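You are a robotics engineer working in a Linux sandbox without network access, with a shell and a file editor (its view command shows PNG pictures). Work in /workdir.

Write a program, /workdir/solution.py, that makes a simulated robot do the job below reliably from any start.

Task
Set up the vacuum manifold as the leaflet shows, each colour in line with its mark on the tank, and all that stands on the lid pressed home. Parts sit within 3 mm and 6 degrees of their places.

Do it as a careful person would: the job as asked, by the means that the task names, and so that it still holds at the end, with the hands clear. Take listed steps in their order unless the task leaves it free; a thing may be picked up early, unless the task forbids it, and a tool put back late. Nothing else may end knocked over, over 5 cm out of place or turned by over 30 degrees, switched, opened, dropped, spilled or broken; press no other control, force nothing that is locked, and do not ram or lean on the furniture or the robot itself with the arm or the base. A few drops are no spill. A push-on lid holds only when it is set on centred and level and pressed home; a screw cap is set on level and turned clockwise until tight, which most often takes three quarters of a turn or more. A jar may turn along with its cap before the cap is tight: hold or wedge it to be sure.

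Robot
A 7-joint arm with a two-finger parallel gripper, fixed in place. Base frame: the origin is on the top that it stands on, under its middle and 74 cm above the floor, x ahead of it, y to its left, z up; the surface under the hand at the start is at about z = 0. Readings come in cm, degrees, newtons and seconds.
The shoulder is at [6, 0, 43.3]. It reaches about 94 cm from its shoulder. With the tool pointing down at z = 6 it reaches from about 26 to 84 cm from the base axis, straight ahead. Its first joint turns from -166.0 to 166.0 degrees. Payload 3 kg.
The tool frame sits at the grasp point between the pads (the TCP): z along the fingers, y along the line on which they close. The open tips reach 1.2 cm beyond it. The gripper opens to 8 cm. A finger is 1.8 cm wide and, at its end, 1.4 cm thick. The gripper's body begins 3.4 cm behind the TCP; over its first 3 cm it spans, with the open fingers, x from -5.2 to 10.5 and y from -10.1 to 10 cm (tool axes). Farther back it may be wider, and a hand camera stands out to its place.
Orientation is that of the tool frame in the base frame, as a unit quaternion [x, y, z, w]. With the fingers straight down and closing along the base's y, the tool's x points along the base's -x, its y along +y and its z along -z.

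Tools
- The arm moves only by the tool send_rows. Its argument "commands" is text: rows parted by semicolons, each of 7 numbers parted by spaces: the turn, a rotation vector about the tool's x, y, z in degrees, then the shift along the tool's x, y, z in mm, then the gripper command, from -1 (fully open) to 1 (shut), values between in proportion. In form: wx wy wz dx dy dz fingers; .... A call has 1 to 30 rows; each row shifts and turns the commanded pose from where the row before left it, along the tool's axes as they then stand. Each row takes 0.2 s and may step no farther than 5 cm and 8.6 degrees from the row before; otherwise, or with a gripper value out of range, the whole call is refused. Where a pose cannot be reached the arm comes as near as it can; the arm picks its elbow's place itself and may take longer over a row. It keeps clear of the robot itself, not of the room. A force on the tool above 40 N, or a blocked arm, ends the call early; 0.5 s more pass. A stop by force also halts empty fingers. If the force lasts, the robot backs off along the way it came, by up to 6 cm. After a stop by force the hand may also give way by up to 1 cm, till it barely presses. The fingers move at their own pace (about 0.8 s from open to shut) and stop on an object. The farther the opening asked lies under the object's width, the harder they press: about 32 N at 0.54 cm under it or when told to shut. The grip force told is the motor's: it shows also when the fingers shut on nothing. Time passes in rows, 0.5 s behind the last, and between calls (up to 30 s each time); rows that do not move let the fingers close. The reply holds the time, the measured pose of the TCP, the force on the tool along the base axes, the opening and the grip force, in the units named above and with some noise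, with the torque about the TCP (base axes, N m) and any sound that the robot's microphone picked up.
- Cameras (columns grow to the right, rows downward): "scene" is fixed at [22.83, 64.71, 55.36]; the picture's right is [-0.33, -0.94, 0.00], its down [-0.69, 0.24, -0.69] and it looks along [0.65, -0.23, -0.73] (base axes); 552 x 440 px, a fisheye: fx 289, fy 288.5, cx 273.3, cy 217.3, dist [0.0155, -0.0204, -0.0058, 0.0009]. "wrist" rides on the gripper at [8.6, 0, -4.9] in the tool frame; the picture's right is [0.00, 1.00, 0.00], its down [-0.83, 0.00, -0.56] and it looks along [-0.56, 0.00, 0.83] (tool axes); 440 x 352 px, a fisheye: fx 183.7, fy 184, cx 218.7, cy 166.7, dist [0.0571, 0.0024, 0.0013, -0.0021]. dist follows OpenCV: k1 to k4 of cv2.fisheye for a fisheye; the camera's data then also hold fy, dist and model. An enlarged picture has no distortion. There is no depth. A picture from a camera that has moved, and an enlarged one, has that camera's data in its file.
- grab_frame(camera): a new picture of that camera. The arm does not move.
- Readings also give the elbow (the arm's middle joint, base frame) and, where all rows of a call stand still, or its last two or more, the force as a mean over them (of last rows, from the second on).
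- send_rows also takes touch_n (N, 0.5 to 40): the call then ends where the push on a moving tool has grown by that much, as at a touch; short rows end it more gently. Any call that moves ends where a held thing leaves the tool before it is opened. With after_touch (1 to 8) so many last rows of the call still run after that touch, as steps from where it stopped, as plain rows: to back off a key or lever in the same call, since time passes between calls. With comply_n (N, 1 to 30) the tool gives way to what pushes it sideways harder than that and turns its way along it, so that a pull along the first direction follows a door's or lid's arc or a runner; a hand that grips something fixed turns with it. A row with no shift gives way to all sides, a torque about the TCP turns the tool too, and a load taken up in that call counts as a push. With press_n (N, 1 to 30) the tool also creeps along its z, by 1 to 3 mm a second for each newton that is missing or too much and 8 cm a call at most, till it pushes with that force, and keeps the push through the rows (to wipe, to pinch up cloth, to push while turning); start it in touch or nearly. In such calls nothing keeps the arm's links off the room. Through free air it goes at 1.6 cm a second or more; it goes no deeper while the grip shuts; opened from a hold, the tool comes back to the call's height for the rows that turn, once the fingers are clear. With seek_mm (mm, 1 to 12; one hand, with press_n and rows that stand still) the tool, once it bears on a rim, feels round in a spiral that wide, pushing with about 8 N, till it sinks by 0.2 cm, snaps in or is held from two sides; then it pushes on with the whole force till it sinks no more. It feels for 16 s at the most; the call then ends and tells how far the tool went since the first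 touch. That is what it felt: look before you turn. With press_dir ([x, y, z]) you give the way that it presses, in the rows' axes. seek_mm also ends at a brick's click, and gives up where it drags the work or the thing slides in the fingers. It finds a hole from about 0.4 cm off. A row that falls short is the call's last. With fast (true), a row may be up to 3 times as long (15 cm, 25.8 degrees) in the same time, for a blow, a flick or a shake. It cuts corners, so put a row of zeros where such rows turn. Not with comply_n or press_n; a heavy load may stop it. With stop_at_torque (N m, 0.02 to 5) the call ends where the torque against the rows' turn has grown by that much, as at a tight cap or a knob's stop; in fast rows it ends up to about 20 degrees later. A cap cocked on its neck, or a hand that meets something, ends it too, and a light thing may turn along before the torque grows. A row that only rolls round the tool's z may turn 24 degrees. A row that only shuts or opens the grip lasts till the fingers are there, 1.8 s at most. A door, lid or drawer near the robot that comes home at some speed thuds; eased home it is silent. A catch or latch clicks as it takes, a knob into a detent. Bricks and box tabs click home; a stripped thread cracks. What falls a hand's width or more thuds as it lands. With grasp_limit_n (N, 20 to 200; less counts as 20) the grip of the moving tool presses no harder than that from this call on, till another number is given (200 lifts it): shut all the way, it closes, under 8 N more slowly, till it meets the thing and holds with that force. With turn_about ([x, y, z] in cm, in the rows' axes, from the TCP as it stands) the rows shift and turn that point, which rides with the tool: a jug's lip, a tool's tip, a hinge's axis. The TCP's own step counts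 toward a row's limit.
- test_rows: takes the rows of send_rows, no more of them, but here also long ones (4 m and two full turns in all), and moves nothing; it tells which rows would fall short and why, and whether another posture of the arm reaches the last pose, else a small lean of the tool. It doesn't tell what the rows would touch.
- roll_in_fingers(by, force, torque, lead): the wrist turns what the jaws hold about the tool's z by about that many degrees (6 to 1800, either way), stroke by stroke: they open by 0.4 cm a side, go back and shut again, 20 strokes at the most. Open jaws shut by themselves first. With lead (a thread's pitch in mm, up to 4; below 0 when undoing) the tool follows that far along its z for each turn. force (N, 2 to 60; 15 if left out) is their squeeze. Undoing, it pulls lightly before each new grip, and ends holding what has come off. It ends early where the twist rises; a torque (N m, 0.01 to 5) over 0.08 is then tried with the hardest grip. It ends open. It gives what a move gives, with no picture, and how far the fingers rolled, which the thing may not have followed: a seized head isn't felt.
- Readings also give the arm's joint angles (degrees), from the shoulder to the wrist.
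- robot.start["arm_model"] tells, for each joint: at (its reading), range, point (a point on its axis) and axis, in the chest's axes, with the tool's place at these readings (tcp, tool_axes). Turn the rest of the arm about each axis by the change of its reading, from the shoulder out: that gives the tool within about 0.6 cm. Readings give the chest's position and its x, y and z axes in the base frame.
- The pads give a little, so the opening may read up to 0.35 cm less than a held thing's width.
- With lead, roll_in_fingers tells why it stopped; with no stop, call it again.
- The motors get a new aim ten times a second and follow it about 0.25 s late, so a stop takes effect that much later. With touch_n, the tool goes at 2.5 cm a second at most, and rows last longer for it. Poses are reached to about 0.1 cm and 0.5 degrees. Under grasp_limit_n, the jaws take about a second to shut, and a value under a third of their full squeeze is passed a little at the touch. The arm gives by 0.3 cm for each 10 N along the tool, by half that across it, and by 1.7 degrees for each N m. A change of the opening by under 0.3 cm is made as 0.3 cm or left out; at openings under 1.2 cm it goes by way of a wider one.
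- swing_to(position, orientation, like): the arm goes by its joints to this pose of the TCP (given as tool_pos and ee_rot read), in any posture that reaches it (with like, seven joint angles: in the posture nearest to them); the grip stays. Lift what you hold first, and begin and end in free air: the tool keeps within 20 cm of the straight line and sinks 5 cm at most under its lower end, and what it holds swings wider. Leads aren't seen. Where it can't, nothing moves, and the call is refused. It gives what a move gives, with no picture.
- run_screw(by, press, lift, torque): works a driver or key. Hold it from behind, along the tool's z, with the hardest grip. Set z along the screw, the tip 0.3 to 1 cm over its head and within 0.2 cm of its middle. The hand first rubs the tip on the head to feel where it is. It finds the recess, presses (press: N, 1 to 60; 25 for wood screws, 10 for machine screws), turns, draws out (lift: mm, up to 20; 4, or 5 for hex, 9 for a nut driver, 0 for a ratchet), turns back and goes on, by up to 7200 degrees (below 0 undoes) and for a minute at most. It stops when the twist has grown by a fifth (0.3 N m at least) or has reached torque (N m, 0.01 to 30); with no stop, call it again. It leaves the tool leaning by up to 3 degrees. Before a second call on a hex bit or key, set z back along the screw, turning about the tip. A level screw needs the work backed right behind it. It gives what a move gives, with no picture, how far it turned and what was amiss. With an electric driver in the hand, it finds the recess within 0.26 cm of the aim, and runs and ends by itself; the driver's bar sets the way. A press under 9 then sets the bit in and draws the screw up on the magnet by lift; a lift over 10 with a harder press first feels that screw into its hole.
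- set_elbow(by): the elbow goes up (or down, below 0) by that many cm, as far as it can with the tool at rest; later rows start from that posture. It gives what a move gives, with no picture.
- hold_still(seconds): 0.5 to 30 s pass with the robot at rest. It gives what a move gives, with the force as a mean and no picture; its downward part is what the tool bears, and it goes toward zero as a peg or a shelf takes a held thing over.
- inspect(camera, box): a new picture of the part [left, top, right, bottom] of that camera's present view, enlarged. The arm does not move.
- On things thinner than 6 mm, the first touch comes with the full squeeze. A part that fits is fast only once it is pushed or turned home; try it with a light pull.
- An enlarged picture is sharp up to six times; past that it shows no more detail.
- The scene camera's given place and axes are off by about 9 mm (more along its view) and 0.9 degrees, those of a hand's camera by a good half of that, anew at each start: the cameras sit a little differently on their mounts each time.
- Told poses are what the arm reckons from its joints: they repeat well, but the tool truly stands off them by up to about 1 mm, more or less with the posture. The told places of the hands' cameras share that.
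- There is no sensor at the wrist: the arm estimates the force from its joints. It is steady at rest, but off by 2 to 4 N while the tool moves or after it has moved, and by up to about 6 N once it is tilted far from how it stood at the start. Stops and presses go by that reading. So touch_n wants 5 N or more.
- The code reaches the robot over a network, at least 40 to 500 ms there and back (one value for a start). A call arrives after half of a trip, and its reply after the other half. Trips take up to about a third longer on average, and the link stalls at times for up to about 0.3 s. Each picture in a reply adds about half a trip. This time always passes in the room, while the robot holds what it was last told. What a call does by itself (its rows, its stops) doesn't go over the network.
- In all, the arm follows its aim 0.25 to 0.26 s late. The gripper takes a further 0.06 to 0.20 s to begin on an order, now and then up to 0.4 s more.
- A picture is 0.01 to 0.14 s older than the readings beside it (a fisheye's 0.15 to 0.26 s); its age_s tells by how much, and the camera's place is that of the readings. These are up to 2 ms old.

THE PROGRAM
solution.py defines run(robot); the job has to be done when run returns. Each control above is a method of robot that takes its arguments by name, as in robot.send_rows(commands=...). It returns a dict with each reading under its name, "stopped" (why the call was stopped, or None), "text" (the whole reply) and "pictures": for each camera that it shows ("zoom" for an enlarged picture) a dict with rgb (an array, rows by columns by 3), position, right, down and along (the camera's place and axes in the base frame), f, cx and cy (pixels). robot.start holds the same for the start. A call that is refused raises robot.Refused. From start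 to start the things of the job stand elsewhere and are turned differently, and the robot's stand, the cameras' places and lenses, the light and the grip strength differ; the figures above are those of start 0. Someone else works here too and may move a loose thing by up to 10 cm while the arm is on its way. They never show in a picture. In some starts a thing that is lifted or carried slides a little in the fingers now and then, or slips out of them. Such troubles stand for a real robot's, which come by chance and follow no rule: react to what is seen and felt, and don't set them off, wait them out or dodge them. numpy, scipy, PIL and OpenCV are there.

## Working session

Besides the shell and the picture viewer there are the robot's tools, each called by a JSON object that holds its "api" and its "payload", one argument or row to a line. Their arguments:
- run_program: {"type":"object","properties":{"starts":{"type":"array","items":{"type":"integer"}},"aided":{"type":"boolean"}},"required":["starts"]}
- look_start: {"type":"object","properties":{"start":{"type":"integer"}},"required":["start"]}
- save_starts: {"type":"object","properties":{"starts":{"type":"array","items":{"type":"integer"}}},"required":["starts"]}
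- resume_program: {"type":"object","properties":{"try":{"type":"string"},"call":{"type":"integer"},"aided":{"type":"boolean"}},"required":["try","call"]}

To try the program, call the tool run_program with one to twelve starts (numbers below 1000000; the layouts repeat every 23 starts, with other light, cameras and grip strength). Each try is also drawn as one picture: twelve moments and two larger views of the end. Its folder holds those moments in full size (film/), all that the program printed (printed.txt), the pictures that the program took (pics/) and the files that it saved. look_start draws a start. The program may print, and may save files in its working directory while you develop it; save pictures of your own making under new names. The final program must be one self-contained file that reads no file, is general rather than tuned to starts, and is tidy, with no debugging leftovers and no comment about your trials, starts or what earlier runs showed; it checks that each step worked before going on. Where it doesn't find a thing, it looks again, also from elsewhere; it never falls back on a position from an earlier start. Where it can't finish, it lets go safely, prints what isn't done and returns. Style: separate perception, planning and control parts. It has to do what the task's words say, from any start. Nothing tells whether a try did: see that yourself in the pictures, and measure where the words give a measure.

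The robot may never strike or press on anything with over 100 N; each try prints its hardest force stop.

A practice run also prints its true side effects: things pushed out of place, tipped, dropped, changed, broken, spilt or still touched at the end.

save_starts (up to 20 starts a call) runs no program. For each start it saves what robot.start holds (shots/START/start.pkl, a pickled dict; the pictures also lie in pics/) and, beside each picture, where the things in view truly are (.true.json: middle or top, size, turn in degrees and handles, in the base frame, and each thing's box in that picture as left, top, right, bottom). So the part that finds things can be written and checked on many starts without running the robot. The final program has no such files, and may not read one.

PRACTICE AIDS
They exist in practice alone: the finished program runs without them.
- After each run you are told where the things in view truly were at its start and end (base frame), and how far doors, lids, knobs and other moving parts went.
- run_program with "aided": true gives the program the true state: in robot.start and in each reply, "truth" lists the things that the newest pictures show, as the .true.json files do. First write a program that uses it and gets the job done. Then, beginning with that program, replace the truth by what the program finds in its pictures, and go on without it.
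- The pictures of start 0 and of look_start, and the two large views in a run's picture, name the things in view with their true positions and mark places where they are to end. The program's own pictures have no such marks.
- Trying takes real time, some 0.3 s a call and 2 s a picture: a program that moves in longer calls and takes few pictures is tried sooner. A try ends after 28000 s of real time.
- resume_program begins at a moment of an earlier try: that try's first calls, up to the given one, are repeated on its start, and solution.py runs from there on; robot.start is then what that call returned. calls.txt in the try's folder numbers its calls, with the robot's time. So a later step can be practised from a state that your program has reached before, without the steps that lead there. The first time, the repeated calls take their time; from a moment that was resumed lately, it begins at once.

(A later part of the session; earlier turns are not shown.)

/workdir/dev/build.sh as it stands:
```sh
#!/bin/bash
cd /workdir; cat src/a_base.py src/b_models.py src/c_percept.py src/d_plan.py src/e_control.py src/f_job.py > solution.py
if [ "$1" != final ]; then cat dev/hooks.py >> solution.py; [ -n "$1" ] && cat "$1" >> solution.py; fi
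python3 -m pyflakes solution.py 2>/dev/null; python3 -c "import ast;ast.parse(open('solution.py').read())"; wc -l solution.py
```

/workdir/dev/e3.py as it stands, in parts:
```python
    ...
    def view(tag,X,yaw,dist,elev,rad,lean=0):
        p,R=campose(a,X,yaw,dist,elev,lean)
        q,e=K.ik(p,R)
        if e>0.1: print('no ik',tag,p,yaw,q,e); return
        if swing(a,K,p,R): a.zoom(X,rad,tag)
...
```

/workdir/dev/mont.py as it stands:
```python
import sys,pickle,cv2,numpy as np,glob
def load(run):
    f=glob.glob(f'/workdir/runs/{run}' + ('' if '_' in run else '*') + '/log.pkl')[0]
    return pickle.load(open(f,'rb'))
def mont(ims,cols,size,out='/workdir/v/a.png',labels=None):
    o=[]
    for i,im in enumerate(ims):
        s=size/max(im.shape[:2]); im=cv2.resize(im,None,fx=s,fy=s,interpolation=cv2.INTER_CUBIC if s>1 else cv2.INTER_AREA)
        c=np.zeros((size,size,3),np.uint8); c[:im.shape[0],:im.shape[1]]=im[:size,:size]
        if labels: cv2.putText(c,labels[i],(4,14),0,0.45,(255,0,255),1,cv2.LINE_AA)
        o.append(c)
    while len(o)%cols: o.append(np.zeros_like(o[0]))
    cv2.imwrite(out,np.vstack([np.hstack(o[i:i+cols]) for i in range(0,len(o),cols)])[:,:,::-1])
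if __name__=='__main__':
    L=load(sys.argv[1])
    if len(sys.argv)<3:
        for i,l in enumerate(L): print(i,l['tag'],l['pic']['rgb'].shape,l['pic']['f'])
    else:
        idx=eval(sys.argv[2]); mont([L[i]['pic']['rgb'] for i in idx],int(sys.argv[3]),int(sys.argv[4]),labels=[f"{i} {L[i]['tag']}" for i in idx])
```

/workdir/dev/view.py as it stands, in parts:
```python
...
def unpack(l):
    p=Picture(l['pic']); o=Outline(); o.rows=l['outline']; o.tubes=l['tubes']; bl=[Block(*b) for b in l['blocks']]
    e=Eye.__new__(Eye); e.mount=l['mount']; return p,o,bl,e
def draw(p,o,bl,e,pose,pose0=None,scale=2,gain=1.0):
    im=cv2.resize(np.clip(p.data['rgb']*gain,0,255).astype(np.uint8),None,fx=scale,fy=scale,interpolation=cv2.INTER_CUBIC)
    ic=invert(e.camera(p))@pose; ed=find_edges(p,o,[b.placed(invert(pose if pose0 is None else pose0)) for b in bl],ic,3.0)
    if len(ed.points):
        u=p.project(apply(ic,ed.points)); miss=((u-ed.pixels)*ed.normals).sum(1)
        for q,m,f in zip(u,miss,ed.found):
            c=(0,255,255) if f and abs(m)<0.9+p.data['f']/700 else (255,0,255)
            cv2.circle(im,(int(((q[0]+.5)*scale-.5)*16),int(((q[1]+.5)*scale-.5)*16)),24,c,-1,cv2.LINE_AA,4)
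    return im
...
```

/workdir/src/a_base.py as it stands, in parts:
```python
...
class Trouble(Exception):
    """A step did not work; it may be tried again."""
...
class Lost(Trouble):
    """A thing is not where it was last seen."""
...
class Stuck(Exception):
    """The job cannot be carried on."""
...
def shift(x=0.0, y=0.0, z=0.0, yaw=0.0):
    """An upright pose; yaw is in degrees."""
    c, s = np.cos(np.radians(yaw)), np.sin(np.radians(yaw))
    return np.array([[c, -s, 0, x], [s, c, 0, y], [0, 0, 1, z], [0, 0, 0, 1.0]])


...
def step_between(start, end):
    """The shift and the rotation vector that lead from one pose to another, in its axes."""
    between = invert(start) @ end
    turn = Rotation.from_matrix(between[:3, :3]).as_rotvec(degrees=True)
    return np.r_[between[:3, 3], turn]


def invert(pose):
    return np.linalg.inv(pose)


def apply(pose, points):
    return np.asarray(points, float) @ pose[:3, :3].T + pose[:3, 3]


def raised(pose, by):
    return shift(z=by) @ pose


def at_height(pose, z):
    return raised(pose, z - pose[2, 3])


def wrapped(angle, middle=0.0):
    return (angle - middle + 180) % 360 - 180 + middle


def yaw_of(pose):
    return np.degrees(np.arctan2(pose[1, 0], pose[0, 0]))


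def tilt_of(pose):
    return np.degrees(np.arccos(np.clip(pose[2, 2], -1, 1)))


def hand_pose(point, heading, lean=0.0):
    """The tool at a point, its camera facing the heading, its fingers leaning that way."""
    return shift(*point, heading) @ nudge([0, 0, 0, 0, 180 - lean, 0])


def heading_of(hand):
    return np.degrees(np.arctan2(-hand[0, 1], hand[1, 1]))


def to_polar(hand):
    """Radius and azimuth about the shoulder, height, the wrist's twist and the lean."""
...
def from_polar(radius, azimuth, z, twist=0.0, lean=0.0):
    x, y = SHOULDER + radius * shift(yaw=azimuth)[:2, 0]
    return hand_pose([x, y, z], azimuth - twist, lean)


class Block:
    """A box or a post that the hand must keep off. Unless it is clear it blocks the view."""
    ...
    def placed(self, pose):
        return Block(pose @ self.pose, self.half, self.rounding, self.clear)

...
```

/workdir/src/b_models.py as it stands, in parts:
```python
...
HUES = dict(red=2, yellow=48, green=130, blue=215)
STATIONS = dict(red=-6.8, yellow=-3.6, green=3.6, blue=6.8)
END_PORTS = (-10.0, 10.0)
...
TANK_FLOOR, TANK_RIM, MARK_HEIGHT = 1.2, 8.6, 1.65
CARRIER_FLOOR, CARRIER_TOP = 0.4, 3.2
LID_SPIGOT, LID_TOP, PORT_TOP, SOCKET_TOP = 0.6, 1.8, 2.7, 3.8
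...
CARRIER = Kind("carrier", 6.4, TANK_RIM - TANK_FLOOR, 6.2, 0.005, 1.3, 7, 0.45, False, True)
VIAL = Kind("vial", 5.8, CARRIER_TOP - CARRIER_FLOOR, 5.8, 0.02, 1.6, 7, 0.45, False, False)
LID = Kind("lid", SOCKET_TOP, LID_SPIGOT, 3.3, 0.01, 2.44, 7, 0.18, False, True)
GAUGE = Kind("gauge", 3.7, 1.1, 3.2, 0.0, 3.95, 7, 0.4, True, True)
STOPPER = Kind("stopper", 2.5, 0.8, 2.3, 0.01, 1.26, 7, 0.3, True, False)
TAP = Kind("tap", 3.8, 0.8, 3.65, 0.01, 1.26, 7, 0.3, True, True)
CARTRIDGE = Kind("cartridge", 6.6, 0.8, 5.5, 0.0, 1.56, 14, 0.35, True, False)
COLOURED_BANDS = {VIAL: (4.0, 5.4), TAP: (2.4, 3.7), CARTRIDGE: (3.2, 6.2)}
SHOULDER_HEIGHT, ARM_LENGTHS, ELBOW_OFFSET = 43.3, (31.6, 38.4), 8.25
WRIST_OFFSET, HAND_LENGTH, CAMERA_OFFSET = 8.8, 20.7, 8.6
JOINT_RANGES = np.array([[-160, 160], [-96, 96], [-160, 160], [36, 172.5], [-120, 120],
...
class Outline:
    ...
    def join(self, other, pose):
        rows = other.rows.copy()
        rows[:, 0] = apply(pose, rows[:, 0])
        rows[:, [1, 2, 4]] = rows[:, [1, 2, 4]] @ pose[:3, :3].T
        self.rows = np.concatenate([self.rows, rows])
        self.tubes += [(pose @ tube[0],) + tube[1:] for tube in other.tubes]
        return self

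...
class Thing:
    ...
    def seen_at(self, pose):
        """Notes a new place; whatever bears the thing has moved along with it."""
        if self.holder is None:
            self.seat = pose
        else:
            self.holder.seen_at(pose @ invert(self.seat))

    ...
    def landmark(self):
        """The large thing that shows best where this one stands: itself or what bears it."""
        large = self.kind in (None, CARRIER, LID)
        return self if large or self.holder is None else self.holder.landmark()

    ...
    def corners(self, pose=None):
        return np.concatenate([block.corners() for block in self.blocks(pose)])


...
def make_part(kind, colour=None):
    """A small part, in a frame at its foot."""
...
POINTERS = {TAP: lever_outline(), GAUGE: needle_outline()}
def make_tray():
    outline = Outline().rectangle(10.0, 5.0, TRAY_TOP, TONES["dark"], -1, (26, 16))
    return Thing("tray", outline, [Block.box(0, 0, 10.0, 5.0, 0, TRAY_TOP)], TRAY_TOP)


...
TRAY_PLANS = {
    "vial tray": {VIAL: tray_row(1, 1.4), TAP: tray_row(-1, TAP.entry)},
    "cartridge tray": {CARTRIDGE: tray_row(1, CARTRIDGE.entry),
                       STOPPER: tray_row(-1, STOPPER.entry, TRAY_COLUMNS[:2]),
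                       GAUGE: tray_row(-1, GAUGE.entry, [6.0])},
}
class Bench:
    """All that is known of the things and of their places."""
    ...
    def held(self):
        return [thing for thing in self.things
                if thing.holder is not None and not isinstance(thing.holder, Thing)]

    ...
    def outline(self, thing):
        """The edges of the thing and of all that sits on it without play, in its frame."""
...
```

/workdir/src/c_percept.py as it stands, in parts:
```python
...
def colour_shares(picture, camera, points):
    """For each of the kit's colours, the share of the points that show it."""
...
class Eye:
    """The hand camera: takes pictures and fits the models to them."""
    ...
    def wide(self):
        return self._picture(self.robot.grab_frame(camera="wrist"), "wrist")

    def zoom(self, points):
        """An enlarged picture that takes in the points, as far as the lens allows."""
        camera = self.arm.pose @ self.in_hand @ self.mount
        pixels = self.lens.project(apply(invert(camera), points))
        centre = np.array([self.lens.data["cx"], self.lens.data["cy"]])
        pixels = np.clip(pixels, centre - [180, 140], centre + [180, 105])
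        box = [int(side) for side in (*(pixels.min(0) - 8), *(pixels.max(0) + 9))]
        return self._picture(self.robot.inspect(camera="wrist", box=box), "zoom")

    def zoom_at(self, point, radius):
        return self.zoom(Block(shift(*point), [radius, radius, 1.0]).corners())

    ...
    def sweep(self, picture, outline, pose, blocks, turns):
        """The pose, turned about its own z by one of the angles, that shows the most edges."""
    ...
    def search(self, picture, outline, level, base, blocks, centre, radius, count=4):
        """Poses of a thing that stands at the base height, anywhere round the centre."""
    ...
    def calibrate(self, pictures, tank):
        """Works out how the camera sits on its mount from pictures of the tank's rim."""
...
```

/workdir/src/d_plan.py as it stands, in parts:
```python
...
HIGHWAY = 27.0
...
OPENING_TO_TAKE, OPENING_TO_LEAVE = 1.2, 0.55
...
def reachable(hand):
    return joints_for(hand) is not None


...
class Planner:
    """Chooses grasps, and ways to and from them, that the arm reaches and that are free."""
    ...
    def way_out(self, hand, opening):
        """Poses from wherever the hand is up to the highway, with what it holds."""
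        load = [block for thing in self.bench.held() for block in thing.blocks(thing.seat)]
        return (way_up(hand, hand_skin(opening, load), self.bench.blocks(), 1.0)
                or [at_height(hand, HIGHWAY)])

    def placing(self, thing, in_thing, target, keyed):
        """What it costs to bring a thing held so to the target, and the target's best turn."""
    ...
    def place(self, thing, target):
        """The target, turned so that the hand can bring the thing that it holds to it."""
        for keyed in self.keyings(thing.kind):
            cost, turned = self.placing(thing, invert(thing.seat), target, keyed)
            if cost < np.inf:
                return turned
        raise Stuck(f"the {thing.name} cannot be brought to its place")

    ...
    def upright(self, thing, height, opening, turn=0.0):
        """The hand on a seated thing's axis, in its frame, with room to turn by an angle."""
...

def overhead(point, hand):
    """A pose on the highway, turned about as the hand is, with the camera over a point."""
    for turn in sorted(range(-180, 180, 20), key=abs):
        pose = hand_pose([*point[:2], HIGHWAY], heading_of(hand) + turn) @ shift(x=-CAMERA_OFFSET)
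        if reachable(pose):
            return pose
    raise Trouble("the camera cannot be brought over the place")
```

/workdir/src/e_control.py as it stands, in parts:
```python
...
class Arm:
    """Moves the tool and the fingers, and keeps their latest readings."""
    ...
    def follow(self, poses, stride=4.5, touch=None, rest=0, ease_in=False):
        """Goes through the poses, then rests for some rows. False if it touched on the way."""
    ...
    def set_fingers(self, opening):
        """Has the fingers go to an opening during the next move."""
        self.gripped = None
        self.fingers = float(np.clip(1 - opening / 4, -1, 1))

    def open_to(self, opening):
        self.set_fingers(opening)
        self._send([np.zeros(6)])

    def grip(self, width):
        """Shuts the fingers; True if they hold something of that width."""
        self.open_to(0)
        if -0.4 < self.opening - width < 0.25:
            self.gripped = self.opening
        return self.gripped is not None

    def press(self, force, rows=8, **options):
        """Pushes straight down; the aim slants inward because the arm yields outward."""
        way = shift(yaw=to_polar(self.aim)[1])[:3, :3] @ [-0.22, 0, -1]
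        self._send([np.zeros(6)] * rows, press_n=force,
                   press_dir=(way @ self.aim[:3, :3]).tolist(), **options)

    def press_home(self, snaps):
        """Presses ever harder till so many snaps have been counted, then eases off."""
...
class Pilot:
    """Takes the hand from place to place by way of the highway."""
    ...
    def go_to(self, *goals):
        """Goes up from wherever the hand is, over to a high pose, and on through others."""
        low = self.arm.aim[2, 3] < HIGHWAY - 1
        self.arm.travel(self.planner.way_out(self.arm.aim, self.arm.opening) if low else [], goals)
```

```bash
cd /workdir; python3 - <<'EOF'
p='src/d_plan.py'; s=open(p).read()
old=s[s.index('def overhead(point, hand)'):]
new='''def overhead(point, heading):
    """A pose on the highway with the camera over a point, turned to about that heading."""
    for turn in sorted(range(-180, 180, 20), key=abs):
        pose = hand_pose([*point[:2], HIGHWAY], heading + turn) @ shift(x=-CAMERA_OFFSET)
        if reachable(pose):
            return pose
    raise Trouble("the camera cannot be brought over the place")


'''
s=s.replace(old,new); open(p,'w').write(s)
p='src/c_percept.py'; s=open(p).read()
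s=s.replace("centre - [180, 140]","centre - [180, 152]"); open(p,'w').write(s)
EOF
cat > src/f_job.py <<'EOF'
# ======================================================================================
# Looking round: where to put the camera, and what its pictures say of the bench
# ======================================================================================

class Lookout:
    """Finds the things on the bench and keeps their places up to date."""

    def __init__(self, pilot, eye, bench):
        self.pilot, self.arm, self.eye, self.bench = pilot, pilot.arm, eye, bench

    def overviews(self, near):
        """Wide pictures from high up: first from over a place, then from elsewhere."""
        radius, azimuth = to_polar(near)[:2]
        for reach, turn in ((np.clip(radius, 46, 66), 0), (52, 25), (52, -25), (52, 60),
                            (52, -60), (52, 110), (52, -110)):
            if abs(azimuth + turn) < 120:
                self.pilot.go_to(from_polar(reach, azimuth + turn, 40, 0, -20))
                yield self.eye.wide()

    def candidates(self, thing, near, base=0.0):
        """Places where a flat thing seems to stand, each with an enlarged picture of it."""
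        family = self.bench.family(thing.root())
        for picture in self.overviews(near):
            hiding = self.bench.blocks(family)
            for pose, fit in self.eye.search(picture, thing.outline, thing.level, base, hiding,
                                             self.arm.pose[:2, 3], 48, 6):
                taken = [other.pose for other in self.bench.things
                         if other.holder is None and other.pose is not None and other not in family]
                if fit.support < 0.3 or any(np.linalg.norm((pose - other)[:2, 3]) < 7
                                            for other in taken):
                    continue
                closer = self.eye.zoom(thing.corners(pose))
                pose, fit = self.eye.fit([closer], thing.outline, pose, hiding + thing.blocks(pose),
                                         [2, 2, 0.3, 0.02, 0.02, 5], 0.6)
                if fit.support > 0.55:
                    yield pose, closer
        raise Stuck(f"the {thing.name} is nowhere to be seen")

    def survey(self):
        bench = self.bench
        self.arm.follow([at_height(self.arm.aim, 40)])
        for pose, _ in self.candidates(bench.tank, self.arm.aim):
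            bench.tank.put(at_height(pose, 0))
            if self.study_tank():
                break
        for thing in (bench.lid, bench.carrier):
            thing.put(at_height(next(self.candidates(thing, bench.tank.pose))[0], 0))
        plans = dict(TRAY_PLANS)
        for pose, closer in self.candidates(make_tray(), bench.tank.pose):
            self.read_tray(at_height(pose, 0), closer, plans)
            if not plans:
                break

    def study_tank(self):
        """Calibrates the camera on the tank's rim and reads which way round its marks run."""
        tank, pictures = self.bench.tank, []
        azimuth = to_polar(tank.pose)[1]
        lengthwise = azimuth + wrapped(2 * (yaw_of(tank.pose) - azimuth)) / 2
        for turn, back in ((0, 0), (-70, 5), (70, 5)):
            hand = hand_pose([*tank.pose[:2, 3], HIGHWAY], lengthwise + turn) @ shift(x=back)
            if reachable(hand):
                self.pilot.go_to(hand)
                pictures.append(self.eye.zoom(tank.corners()))
        if not self.eye.calibrate(pictures, tank):
            return False
        patch = np.array([[x, -4.0, MARK_HEIGHT + z] for x in (-0.6, 0, 0.6) for z in (-0.2, 0.2)])
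        for pose, picture in itertools.product((tank.pose, tank.pose @ shift(yaw=180)), pictures):
            camera = self.eye.camera(picture)
            if (invert(pose) @ camera)[1, 3] < -8 and all(
                    colour_shares(picture, camera, apply(pose @ shift(x), patch))[colour] > 0.4
                    for colour, x in STATIONS.items()):
                tank.put(pose)
                return True
        return False

    def read_colours(self, picture, kind, poses):
        """The colours of four parts that stand at the poses, and how plainly they show."""
        camera, shares = self.eye.camera(picture), []
        for pose in poses:
            x, y, _ = apply(invert(pose), camera[:3, 3])
            x, y = np.array([x, y]) * kind.width / 2 / np.hypot(x, y)
            band = [[x, y, z] for z in np.linspace(*COLOURED_BANDS[kind], 8)]
            shares.append(colour_shares(picture, camera, apply(pose, band)))
        totals = sorted((sum(share[colour] for share, colour in zip(shares, order)), order)
                        for order in itertools.permutations(HUES))
        return totals[-1][1], totals[-1][0] - totals[-2][0]

    def read_tray(self, pose, picture, plans):
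        """Tells by its parts which tray this is and which way round, and notes them."""
        for name, turned in itertools.product(plans, (pose, pose @ shift(yaw=180))):
            tray, parts, plainness = make_tray(), [], []
            tray.name = name
            tray.put(turned)
            for kind, seats in plans[name].items():
                colours = [None] * len(seats)
                if kind in COLOURED_BANDS:
                    colours, plain = self.read_colours(picture, kind, [turned @ s for s in seats])
                    plainness.append(plain)
                for seat, colour in zip(seats, colours):
                    parts.append(make_part(kind, colour))
                    parts[-1].holder, parts[-1].seat = tray, seat
            if min(plainness) < 0.5:
                continue
            self.bench.things += [tray, *parts]
            turned, fit = self.eye.fit([picture], self.bench.outline(tray), turned,
                                       self.bench.blocks(), [0.3, 0.3, 0.08, 0.01, 0.01, 1], 0.2)
            if fit.support > 0.55:
                tray.put(turned)
                del plans[name]
                return
            del self.bench.things[-1 - len(parts):]

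    def find_again(self, thing):
        """Searches for something that has been moved, along with all that it bears."""
        bench, root = self.bench, thing.root()
        mark = bench.lid if bench.lid.holder is root else root
        before = mark.pose
        pose, _ = next(self.candidates(mark, before, before[2, 3]))
        if mark.kind is None and abs(wrapped(yaw_of(pose) - yaw_of(before))) > 90:
            pose = pose @ shift(yaw=180)
        mark.seen_at(at_height(pose, before[2, 3]))

    def locate(self, thing, pictures, reach):
        """Notes where a large thing stands now; tells how far from where it was thought to be."""
        root = thing.root()
        root.put(at_height(root.pose, 0))
        spread = [1, 1, 0.08 if len(pictures) == 1 else 0.02, 0.01, 0.01, 3]
        pose, fit = self.eye.fit(pictures, self.bench.outline(thing), thing.pose,
                                 self.bench.blocks(), spread, reach)
        if fit.support < 0.42 or fit.count < 30:
            raise Lost(thing)
        moved = np.abs(thing.corners(pose) - thing.corners()).max()
        thing.seen_at(pose)
        return moved

    def locate_held(self, thing):
        """Notes how a thing sits between the fingers, if it has slid since it was gripped."""
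        picture, pose = self.eye.zoom(thing.corners()), thing.pose
        if thing.kind is LID:
            pose = self.eye.sweep(picture, thing.outline, pose, [], np.arange(-45, 45, 0.5))
        pose, fit = self.eye.fit([picture], thing.outline, pose, self.bench.blocks(),
                                 [0.05, 0.03, 0.2, 0.3, 1, 1], 0.35, self.arm.pose)
        sight = self.eye.camera(picture)[:3, 3] - thing.corners()
        slide = np.cross(thing.corners(pose) - thing.corners(), sight)
        slide = (np.linalg.norm(slide, axis=1) / np.linalg.norm(sight, axis=1)).max()
        if fit.support > 0.4 and (slide > 0.2 or thing.kind in (CARRIER, LID)):
            thing.put(pose, self.arm)

    def stands_right(self, thing, picture):
        """Whether the picture shows a thing on its seat, all the way down and level."""
        play, drop, lean = (0.3, 0.2, 0.9) if thing.kind is LID else (0.15, 0.45, 5.0)
        pose, fit = self.eye.fit([picture], thing.outline, thing.pose, self.bench.blocks(),
                                 [play, play, 0.3, 1.5, 1.5, 2], 0.4)
        off = step_between(thing.pose, pose)
        return (fit.support > 0.35 and np.hypot(*off[:2]) < 0.5 and abs(off[2]) < drop
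                and np.hypot(*off[3:5]) < lean)

    def is_seated(self, thing):
        """Looks at a thing that has just been set down, and again from the front if in doubt."""
        if self.stands_right(thing, self.eye.zoom(thing.corners())):
            return True
        tank = self.bench.tank.pose
        self.pilot.go_to(overhead(thing.pose[:3, 3] - 8 * tank[:3, 1], yaw_of(tank) - 90))
        return self.stands_right(thing, self.eye.zoom(thing.corners()))

    def read_turn(self, thing):
        """Notes from above which way the lever or the needle of a part on the lid points."""
        lid, pointer = self.bench.lid, POINTERS[thing.kind]
        self.pilot.go_to(overhead(thing.pose[:3, 3] - 2.5 * lid.pose[:3, 1],
                                  heading_of(self.arm.aim)))
        self.locate(lid, [self.eye.zoom_at(thing.pose[:3, 3], 6)], 0.3)
        picture, body = self.eye.zoom(thing.corners()), thing.blocks()[:1]
        pose = self.eye.sweep(picture, pointer, thing.pose, body, np.arange(0, 360, 1.5))
        pose, fit = self.eye.fit([picture], pointer, pose, body, [.02, .02, .02, .01, .01, 2], 0.05)
        if fit.support < 0.4:
            raise Trouble(f"it does not show which way the {thing.name} points")
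        thing.seat = thing.seat @ shift(yaw=yaw_of(invert(thing.pose) @ pose))


# ======================================================================================
# The job
# ======================================================================================

Step = namedtuple("Step", "thing holder seat")


def leaflet_steps(bench):
    """What goes where, in the leaflet's order."""
    tank, carrier, lid = bench.tank, bench.carrier, bench.lid
    steps = [Step(carrier, tank, shift(z=TANK_FLOOR))]
    steps += [Step(*bench.parts(VIAL, colour), carrier, shift(x, 0, CARRIER_FLOOR))
              for colour, x in STATIONS.items()]
    steps.append(Step(lid, tank, shift(z=TANK_RIM - LID.entry)))
    steps.append(Step(*bench.parts(GAUGE), lid, shift(z=SOCKET_TOP - GAUGE.entry)))
    steps += [Step(stopper, lid, shift(x, 0, PORT_TOP - STOPPER.entry))
              for stopper, x in zip(bench.parts(STOPPER), END_PORTS)]
    steps += [Step(*bench.parts(TAP, colour), lid, shift(x, 0, PORT_TOP - TAP.entry))
              for colour, x in STATIONS.items()]
    steps += [Step(*bench.parts(CARTRIDGE, colour), *bench.parts(TAP, colour),
                   shift(z=TAP.height - CARTRIDGE.entry)) for colour in STATIONS]
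    return steps


class Job:
    """Takes each thing, puts it in its place and checks that it sits as it should."""

    def __init__(self, robot):
        self.arm, self.bench = Arm(robot), Bench()
        self.eye, self.planner = Eye(robot, self.arm, self.bench), Planner(self.bench)
        self.pilot = Pilot(self.arm, self.planner)
        self.lookout = Lookout(self.pilot, self.eye, self.bench)
        self.way_back = []
        self.snaps_due = 0

    def take(self, thing, target):
        """Grips a thing so that it can be brought to the target, and lifts it."""
        arm, kind = self.arm, thing.kind
        grasp, planned = self.planner.grasp(thing, target), thing.pose
        high = sum(pose[2, 3] > grasp.way_in[-1][2, 3] + 5.5 for pose in grasp.way_in)
        arm.set_fingers(kind.width + OPENING_TO_TAKE)
        self.pilot.go_to(*grasp.way_in[:high])
        picture = self.eye.zoom_at(planned[:3, 3] + [0, 0, 2], 6)
        if self.lookout.locate(thing.landmark(), [picture], 0.6) > 1.0:
            raise Trouble(f"the {thing.name} has been moved")
        moved = thing.pose @ invert(planned)
        if not arm.follow([moved @ pose for pose in grasp.way_in[high - 1:]], 0.5, touch=8):
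            raise Trouble(f"the hand touched something on its way to the {thing.name}")
        if not arm.grip(kind.width):
            arm.open_to(kind.width + OPENING_TO_TAKE)
            raise Trouble(f"the fingers did not get hold of the {thing.name}")
        thing.put(thing.pose, arm)
        thing.seat[1, 3] = 0.0
        self.way_back = [moved @ pose for pose in grasp.way_out[::-1]] + [arm.pose]
        arm.follow(self.way_back[-2::-1], stride=3.0, ease_in=True)

    def bring(self, thing, holder, seat):
        """Brings the held thing over its seat; tells where the hand is once it is home."""
        def hand(rise):
            return raised(holder.pose @ seat, rise) @ invert(thing.seat)

        if holder is self.bench.tank:
            aside = shift(*(holder.pose[:3, 1] * -16))
            views = [aside @ at_height(hand(0), z) for z in (HIGHWAY, 21)]
            region = holder.corners()
        else:
            views = [at_height(hand(0), HIGHWAY), hand(thing.kind.entry + 1.2)]
            region = Block(raised(holder.pose @ seat, thing.kind.entry), [7, 7, 1]).corners()
        before = holder.pose
        self.pilot.go_to(views[0])
        pictures = [self.eye.zoom(region)]
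        self.lookout.locate(holder.landmark(), pictures, 0.8)
        self.arm.follow([holder.pose @ invert(before) @ view for view in views], rest=2)
        pictures.append(self.eye.zoom(region))
        self.lookout.locate(holder.landmark(), pictures, 0.25)
        if holder is self.bench.tank:
            self.arm.follow([at_height(hand(0), 21), hand(thing.kind.entry + 1.5)], rest=2)
        self.lookout.locate_held(thing)
        return hand(0)

    def lower(self, kind, home):
        """Lowers the held thing into its seat, feeling for it if need be; True if it went in."""
        def short():
            return self.arm.pose[2, 3] - home[2, 3]

        def sink():
            self.arm.follow([at_height(self.arm.aim, home[2, 3] - 0.05 * kind.push)],
                            stride=0.2 if kind.entry < 2 else 0.5, touch=kind.push)

        self.arm.follow([raised(home, kind.entry + 0.4)], stride=1.0, rest=1)
        self.arm.aim = raised(home, kind.entry + 0.4)
        sink()
        if short() > kind.slack:
            self.arm.press(kind.push + 3, seek_mm=4)
            if kind.slack < short() < kind.entry - 1:
                sink()
        return short() < 0.5

    def let_go(self, kind):
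        self.arm.open_to(kind.width + OPENING_TO_LEAVE)
        self.arm.follow([raised(self.arm.aim, 7)], ease_in=True, rest=2)

    def put(self, thing, holder, seat):
        """Sets the held thing into a seat, presses it home if it is a push fit, and lets go."""
        seat = invert(holder.pose) @ self.planner.place(thing, holder.pose @ seat)
        home = self.bring(thing, holder, seat)
        if not self.lower(thing.kind, home):
            self.arm.follow([at_height(self.arm.aim, home[2, 3] + thing.kind.entry + 1.5)], 1.0)
            raise Trouble(f"the {thing.name} did not go in")
        if thing.kind.snaps:
            self.arm.press_home(self.snaps_due)
        thing.holder, thing.seat = holder, seat
        self.let_go(thing.kind)

    def hover(self, thing, height, opening, turn=0.0):
        """Brings the upright hand over a part on the lid; tells its pose at that height."""
        in_thing = self.planner.upright(thing, height, opening, turn)
        self.arm.set_fingers(opening)
        self.pilot.go_to(at_height(thing.pose @ in_thing, HIGHWAY))
        self.lookout.locate(self.bench.lid, [self.eye.zoom_at(thing.pose[:3, 3], 7)], 0.8)
        hand = thing.pose @ in_thing
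        self.arm.follow([at_height(hand, HIGHWAY), raised(hand, 2.5)], rest=1)
        return hand

    def press_on(self, thing):
        """Presses a part home with the tips of the shut fingers."""
        hand = self.hover(thing, thing.kind.height + FINGER_TIP, 0.0)
        if not self.arm.follow([raised(hand, -0.5)], stride=0.3, touch=7):
            self.arm.press_home(self.snaps_due)
        self.arm.follow([raised(self.arm.aim, 5)], ease_in=True)

    def twist(self, thing, angle):
        """Turns a seated part about its axis, stroke by stroke, and presses it home again."""
        arm, kind, strokes = self.arm, thing.kind, int(np.ceil(abs(angle) / 36))
        opening = kind.width + OPENING_TO_LEAVE
        hand = self.hover(thing, kind.grip, opening, angle / strokes)
        for _ in range(strokes):
            if not arm.follow([hand], stride=0.5, touch=8):
                raise Trouble(f"the hand touched something on its way to the {thing.name}")
            try:
                if not arm.grip(kind.width):
                    raise Trouble(f"the fingers did not get hold of the {thing.name}")
                arm.follow([arm.aim @ shift(yaw=-angle / strokes)], rest=2)
                arm.press_home(self.snaps_due)
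            finally:
                arm.open_to(opening)
        thing.seat = thing.seat @ shift(yaw=angle)
        arm.follow([raised(arm.aim, 5)], ease_in=True)

    def settle(self, thing, seat):
        """Sees to it that a seated part points the right way and is fast."""
        for _ in range(4 * (thing.kind in POINTERS)):
            self.lookout.read_turn(thing)
            angle = wrapped(yaw_of(seat) - yaw_of(thing.seat))
            if abs(angle) < 3:
                break
            self.twist(thing, angle)
        if self.arm.snaps < self.snaps_due:
            self.press_on(thing)
        if self.arm.snaps < self.snaps_due:
            raise Trouble(f"the {thing.name} has not snapped home")

    def carry_out(self, thing, holder, seat):
        """Does one step of the leaflet, and goes on from where it stands after each trouble."""
        self.snaps_due = self.arm.snaps + thing.kind.snaps
        seated, lost = False, None
        for _ in range(6):
            try:
                if lost:
                    self.lookout.find_again(lost)
                    lost = None
                if not seated:
                    if thing.holder is not self.arm:
                        self.take(thing, holder.pose @ seat)
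                    self.put(thing, holder, seat)
                    seated = self.lookout.is_seated(thing) or thing.kind is not LID
                if seated:
                    return self.settle(thing, seat)
            except Dropped:
                raise
            except Trouble as trouble:
                print(f"Trying again: {trouble}.")
                lost = trouble.thing if isinstance(trouble, Lost) else lost
        raise Stuck(f"the {thing.name} could not be put in its place")

    def withdraw(self):
        """Takes back to its first place whatever the hand still holds, and clears the work."""
        for thing in self.bench.held():
            self.pilot.go_to(self.way_back[0])
            self.arm.follow(self.way_back, stride=0.5, touch=8)
            thing.put(thing.pose)
            self.arm.open_to(thing.kind.width + OPENING_TO_LEAVE)
        self.pilot.go_to(at_height(self.arm.aim, 34))

    def run(self):
        self.lookout.survey()
        for step in leaflet_steps(self.bench):
            self.carry_out(*step)
        self.withdraw()


def run(robot):
    try:
        Job(robot).run()
    except (Stuck, Trouble) as problem:
        print("Not done:", problem)
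EOF
sed -i 's/^WRIST_OFFSET, HAND_LENGTH, CAMERA_OFFSET = 8.8, 20.7, 8.6/WRIST_OFFSET, HAND_LENGTH, FINGER_TIP, CAMERA_OFFSET = 8.8, 20.7, 1.2, 8.6/' src/b_models.py
cat > dev/hooks.py <<'EOF'


# ---------------------------------------------------------------- DEV HOOKS
import pickle, time, traceback, builtins, sys
np.set_printoptions(precision=2, suppress=True, linewidth=220)
DEV = dict(log=[], n=0, truth=None, job=None, t0=time.process_time(), w0=time.time(), txt=[], F=None, events=[])


def _say(*a):
    DEV["txt"].append("[%d %.0f] " % (DEV["n"], DEV.get("t", 0)) + " ".join(str(x) for x in a))


def print(*a):
    _say("PRINT", *a); DEV["events"].append("%d %s" % (DEV["n"], " ".join(str(x) for x in a)[:160]))


def event(*a):
    _say("EVENT", *a); DEV["events"].append("%d %s" % (DEV["n"], " ".join(str(x) for x in a)[:160]))


class Spy:
    def __init__(s, robot):
        s.r = robot; s.start = robot.start; s.Refused = robot.Refused

    def __getattr__(s, name):
        f = getattr(s.r, name)

        def call(**kw):
            r = f(**kw); DEV["n"] += 1; DEV["t"] = r.get("time_s", DEV.get("t", 0)); DEV["F"] = r.get("wrist_force", DEV["F"])
            if r.get("truth"): DEV["truth"] = r["truth"]
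            extra = [l for l in r["text"].split("\n") if l and l.split(":")[0] not in (
                "time_s", "tool_pos", "ee_rot", "wrist_force", "torque", "opening", "finger_force", "joint angles", "elbow",
                "chest position", "chest axes", "stops so far")]
            if name == "send_rows":
                extra = [l.split("; the commanded")[0][:200] for l in extra if not (l.startswith("ran") or "mean" in l or l.startswith("joints allow"))]
                extra = [l.replace("the force on the tool changed by as much as was asked", "TOUCH") for l in extra]
                if extra or "press_n" in kw: _say("      ~", kw.get("press_n", ""), extra, r["tool_pos"], "F", r["wrist_force"], "op", r["opening"])
                for l in extra:
                    if "limit" in l or "pop" in l or "thud" in l or "left" in l or "reach" in l or "blocked" in l: event(l[:70], r["joint angles"])
            elif "heard" in r["text"]: event(name, [l for l in extra if "heard" in l])
            return r
        return call


def wrap(cls, name):
    old = getattr(cls, name)
    def deco(f):
        setattr(cls, name, lambda self, *a, **k: f(old, self, *a, **k))
    return deco


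def keep(tag, pictures, eye, outline, pose0, pose, blocks, sup, name="", **more):
    p = pictures[-1]
    pack = lambda bl: [(b.pose, b.half, b.rounding, b.clear) for b in bl]
    DEV["log"].append(dict(tag="%d %s" % (DEV["n"], tag), pic=p.data, mount=eye.mount, outline=outline.rows, tubes=outline.tubes, pose0=pose0, pose=pose,
                           blocks=pack(blocks + p.riders), nriders=len(p.riders), hand=eye.arm.pose, sup=sup, truth=DEV["truth"], name=name, **more))


@wrap(Eye, "fit")
def _(old, self, pictures, outline, pose, blocks, spread, reach, pivot=None):
    new, f = old(self, pictures, outline, pose, blocks, spread, reach, pivot)
    if "dist" not in pictures[-1].data:
        who = sys._getframe(2); th = who.f_locals.get("thing"); tag = "%s %s" % (who.f_code.co_name, th.name if th else "")
        _say("   fit", tag, "sup %.2f n %d" % (f.support, f.count), f.values)
        keep(tag, pictures, self, outline, pose, new, blocks, f.support, th.name if th else "", spread=spread, reach=reach, pivot=pivot)
    return new, f


@wrap(Eye, "calibrate")
def _(old, self, pictures, tank):
    ok = old(self, pictures, tank)
    _say("calibrate", ok, step_between(np.eye(4), self.mount), tank.pose[:3, 3], yaw_of(tank.pose))
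    if not ok: event("calibration failed")
    return ok


@wrap(Planner, "grasp")
def _(old, self, thing, *a, **k):
    g = old(self, thing, *a, **k)
    _say("GRASP", thing.name, to_polar(thing.pose @ g.hand), "ways", len(g.way_in), len(g.way_out))
    return g


CENTRES = dict(carrier=(0, 0, 3.2), vial=(0, 0, 2.9), lid=(0, 0, 1.9), gauge=(0, 0, 1.85), stopper=(0, 0, 1.25), tap=(0, -.3, 1.9), cartridge=(0, 0, 3.3))


def true_of(thing, far=3):
    T = DEV["truth"]
    if not T: return None
    T = T["things"] if isinstance(T, dict) else T
    me = apply(thing.pose, CENTRES[thing.kind.name])
    c = [t for t in T if thing.name in t["name"] and np.linalg.norm(me - t["centre"]) < far]
    return min(c, key=lambda t: np.linalg.norm(me - t["centre"])) if c else None


def report(thing, tag):
    t = true_of(thing)
    if t:
        d = (np.array(t["centre"]) - apply(thing.pose, CENTRES[thing.kind.name])) @ DEV["job"].arm.pose[:3, :3]
        dy = wrapped(t["yaw"] - yaw_of(thing.pose))
        bad = np.abs(d).max() > 0.25 or abs(t["tilt"] - tilt_of(thing.pose)) > 2 or (thing.kind.keyed and abs(dy) > 2.5)
        (event if bad else _say)("   TRUE", tag, thing.name, d, "yaw %.1f tilt %s/%.1f" % (dy, t["tilt"], tilt_of(thing.pose)))


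@wrap(Lookout, "locate_held")
def _(old, self, thing, *a):
    seat = thing.seat.copy()
    r = old(self, thing, *a)
    new = thing.seat; thing.seat = seat; report(thing, "held"); thing.seat = new
    if not np.allclose(new, seat):
        report(thing, "held-after"); d = step_between(seat, new)
        if np.abs(d[:3]).max() > .2 or thing.kind not in (LID, CARRIER): event("slid", thing.name, d)
    return r


@wrap(Lookout, "stands_right")
def _(old, self, thing, *a):
    r = old(self, thing, *a); report(thing, "seated")
    if not r: event("not right", thing.name, DEV["txt"][-2 if DEV["truth"] else -1].split("sup")[-1])
    return r


@wrap(Lookout, "read_turn")
def _(old, self, thing):
    old(self, thing); _say("TURN", thing.name, "%.1f" % yaw_of(thing.seat)); report(thing, "turn")


@wrap(Job, "lower")
def _(old, self, kind, home):
    _say("   lower", kind.name, "home", home[:3, 3]); n = DEV["n"]
    r = old(self, kind, home)
    _say("   LOWERED", kind.name, r, (self.arm.pose - home)[:3, 3], DEV["F"])
    if DEV["n"] - n > 2: event("sought", kind.name, r, (self.arm.pose - home)[:3, 3])
    return r


for _n in ("twist", "press_on"):
    @wrap(Job, _n)
    def _(old, self, thing, *a, _n=_n):
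        event(_n, thing.name, *["%.1f" % x for x in a]); return old(self, thing, *a)


@wrap(Job, "__init__")
def _(old, self, robot):
    old(self, robot); DEV["job"] = self


_run = run


def run(robot):
    try:
        _run(Spy(robot))
    except Exception:
        _say(traceback.format_exc()); DEV["events"].append(traceback.format_exc()[-600:])
    for t in DEV["job"].bench.things:
        if t.holder is None and t.pose is not None: _say("END", t.name, t.pose[:3, 3], "%.1f" % yaw_of(t.pose))
    pickle.dump(DEV["log"], open("log.pkl", "wb"))
    _say("cpu %.0f wall %.0f snaps %d" % (time.process_time() - DEV["t0"], time.time() - DEV["w0"], DEV["job"].arm.snaps))
    open("log.txt", "w").write("\n".join(DEV["txt"]) + "\n"); open("events.txt", "w").write("\n".join(DEV["events"]) + "\n")
    builtins.print("snaps", DEV["job"].arm.snaps, "events", len(DEV["events"]))
EOF
cat > dev/x_turn.py <<'EOF'


_rng = np.random.default_rng(5)
@wrap(Planner, "place")
def _(old, self, thing, target):
    r = old(self, thing, target)
    if thing.kind in POINTERS:
        for _ in range(10):
            a = _rng.uniform(-25, 25) if _rng.random() < 0.7 else _rng.choice([180, 165, 195, 90, -90])
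            c, t = self.placing(thing, invert(thing.seat), target @ shift(yaw=a), True)
            if c < 40:
                event("askew", thing.name, "%.1f" % a); return t
    return r
EOF
dev/build.sh dev/x_turn.py
```

```text
1655 solution.py
```

```bash
cd /workdir; export OMP_NUM_THREADS=1 OPENBLAS_NUM_THREADS=1; sed -i 's/ed.found/ed.strength>1/' dev/view.py; cat > dev/t_ptr.py <<'EOF'
import sys,time; sys.argv=sys.argv[:1]
exec(open('/workdir/dev/view.py').read().split("if __name__")[0])
def ortho(P):
    P=P.copy(); P[:3,:3]=Rotation.from_matrix(P[:3,:3]).as_matrix(); return P
for s in (0,1,2,3,4,5,6,7,9,10,11,12):
    L=load('010_start%d'%s); out=[]
    for name,kind in (('gauge',GAUGE),('red tap',TAP),('blue tap',TAP)):
        l=[l for l in L if 'offset %s'%name in l['tag']]
        if not l: continue
        l=l[0]; p,o,bl,e=unpack(l); P=ortho(l['pose']); body=make_part(kind,'red').blocks(P)[:1]; t=time.time()
        q=e.sweep(p,POINTERS[kind],P,body,np.arange(0,360,1.5)); q2,f=e.fit([p],POINTERS[kind],q,body,[.02,.02,.02,.01,.01,2],0.05)
        out.append('%s %.1f %.1f sup %.2f'%(name,yaw_of(invert(P)@q),yaw_of(invert(P)@q2),f.support))
    l=[l for l in L if 'offset lid' in l['tag']][0]; p,o,bl,e=unpack(l); P=at_height(ortho(l['pose0']),8.0); M=P@invert(l['pose0'])
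    q,f=e.fit([p],o,P,[b.placed(M) for b in bl],[.3,.3,.3,1.5,1.5,2],.4)
    print(s,out,'lid',step_between(P,q),'%.2f'%f.support,'t %.2f'%(time.time()-t))
EOF
python3 dev/t_ptr.py
```

```text
0 ['gauge -0.0 1.4 sup 0.92', 'red tap 6.0 5.5 sup 0.67', 'blue tap 1.5 -0.2 sup 0.66'] lid [-0.04 -0.01 -0.17 -0.09  0.52  0.01] 0.76 t 0.09
1 ['gauge 1.5 0.7 sup 0.92', 'red tap 1.5 0.1 sup 0.42', 'blue tap 4.5 2.1 sup 0.88'] lid [-0.03  0.01 -0.09  0.25  0.51  0.02] 0.79 t 0.09
2 ['gauge 0.0 0.2 sup 0.93', 'red tap 1.5 -0.1 sup 0.66', 'blue tap 1.5 -0.3 sup 0.81'] lid [ 0.03  0.02 -0.11  0.47 -0.21  0.02] 0.67 t 0.09
3 ['gauge -1.5 0.3 sup 0.92', 'red tap 3.0 0.9 sup 0.66', 'blue tap 6.0 3.9 sup 0.22'] lid [-0.02  0.01 -0.09  0.3   0.48 -0.01] 0.76 t 0.09
4 ['gauge -0.0 0.2 sup 0.93', 'red tap 1.5 1.0 sup 0.50', 'blue tap 3.0 0.7 sup 0.81'] lid [-0.03  0.02 -0.11  0.6   0.58 -0.  ] 0.76 t 0.09
5 ['gauge 1.5 0.5 sup 0.92'] lid [-0.06 -0.03  0.26 -0.23  2.11  0.37] 0.83 t 0.09
6 ['gauge 1.5 0.1 sup 0.92', 'red tap 18.0 18.6 sup 0.50', 'blue tap 1.5 -0.4 sup 0.85'] lid [ 0.   -0.01 -0.   -0.3  -0.04  0.01] 0.73 t 0.09
7 ['gauge -1.5 -2.7 sup 0.92', 'red tap 0.0 -0.3 sup 0.65', 'blue tap 3.0 1.2 sup 0.66'] lid [ 0.05 -0.01 -0.11  0.34 -0.57  0.19] 0.78 t 0.09
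9 ['gauge -1.5 -0.2 sup 0.92', 'red tap 21.0 21.8 sup 0.74', 'blue tap 0.0 -0.6 sup 0.81'] lid [-0.01 -0.01 -0.03 -0.41  0.21 -0.  ] 0.76 t 0.09
10 ['gauge -4.5 -3.3 sup 0.92', 'red tap 9.0 9.6 sup 0.88', 'blue tap 6.0 5.7 sup 0.59'] lid [-0.03  0.01 -0.15  0.31  0.5  -0.  ] 0.76 t 0.09
11 ['gauge -1.5 -0.4 sup 0.92', 'red tap 7.5 6.4 sup 0.81', 'blue tap 1.5 -0.0 sup 0.81'] lid [ 0.01 -0.02 -0.05 -0.63 -0.1   0.02] 0.74 t 0.15
12 ['gauge -1.5 -0.6 sup 0.92', 'red tap -1.5 -0.9 sup 0.57', 'blue tap 1.5 -0.2 sup 0.73'] lid [-0.03  0.01 -0.12  0.28  0.5   0.02] 0.74 t 0.09
```

```bash
cd /workdir; python3 - <<'EOF'
p='src/f_job.py'; s=open(p).read()
s=s.replace("play, drop, lean = (0.3, 0.2, 0.9) if thing.kind is LID else (0.15, 0.45, 5.0)","play, rise, lean = (0.3, 0.15, 1.2) if thing.kind is LID else (0.15, 0.45, 5.0)")
s=s.replace("abs(off[2]) < drop","off[2] < rise")
open(p,'w').write(s)
EOF
dev/build.sh dev/x_turn.py
```

```text
1655 solution.py
```

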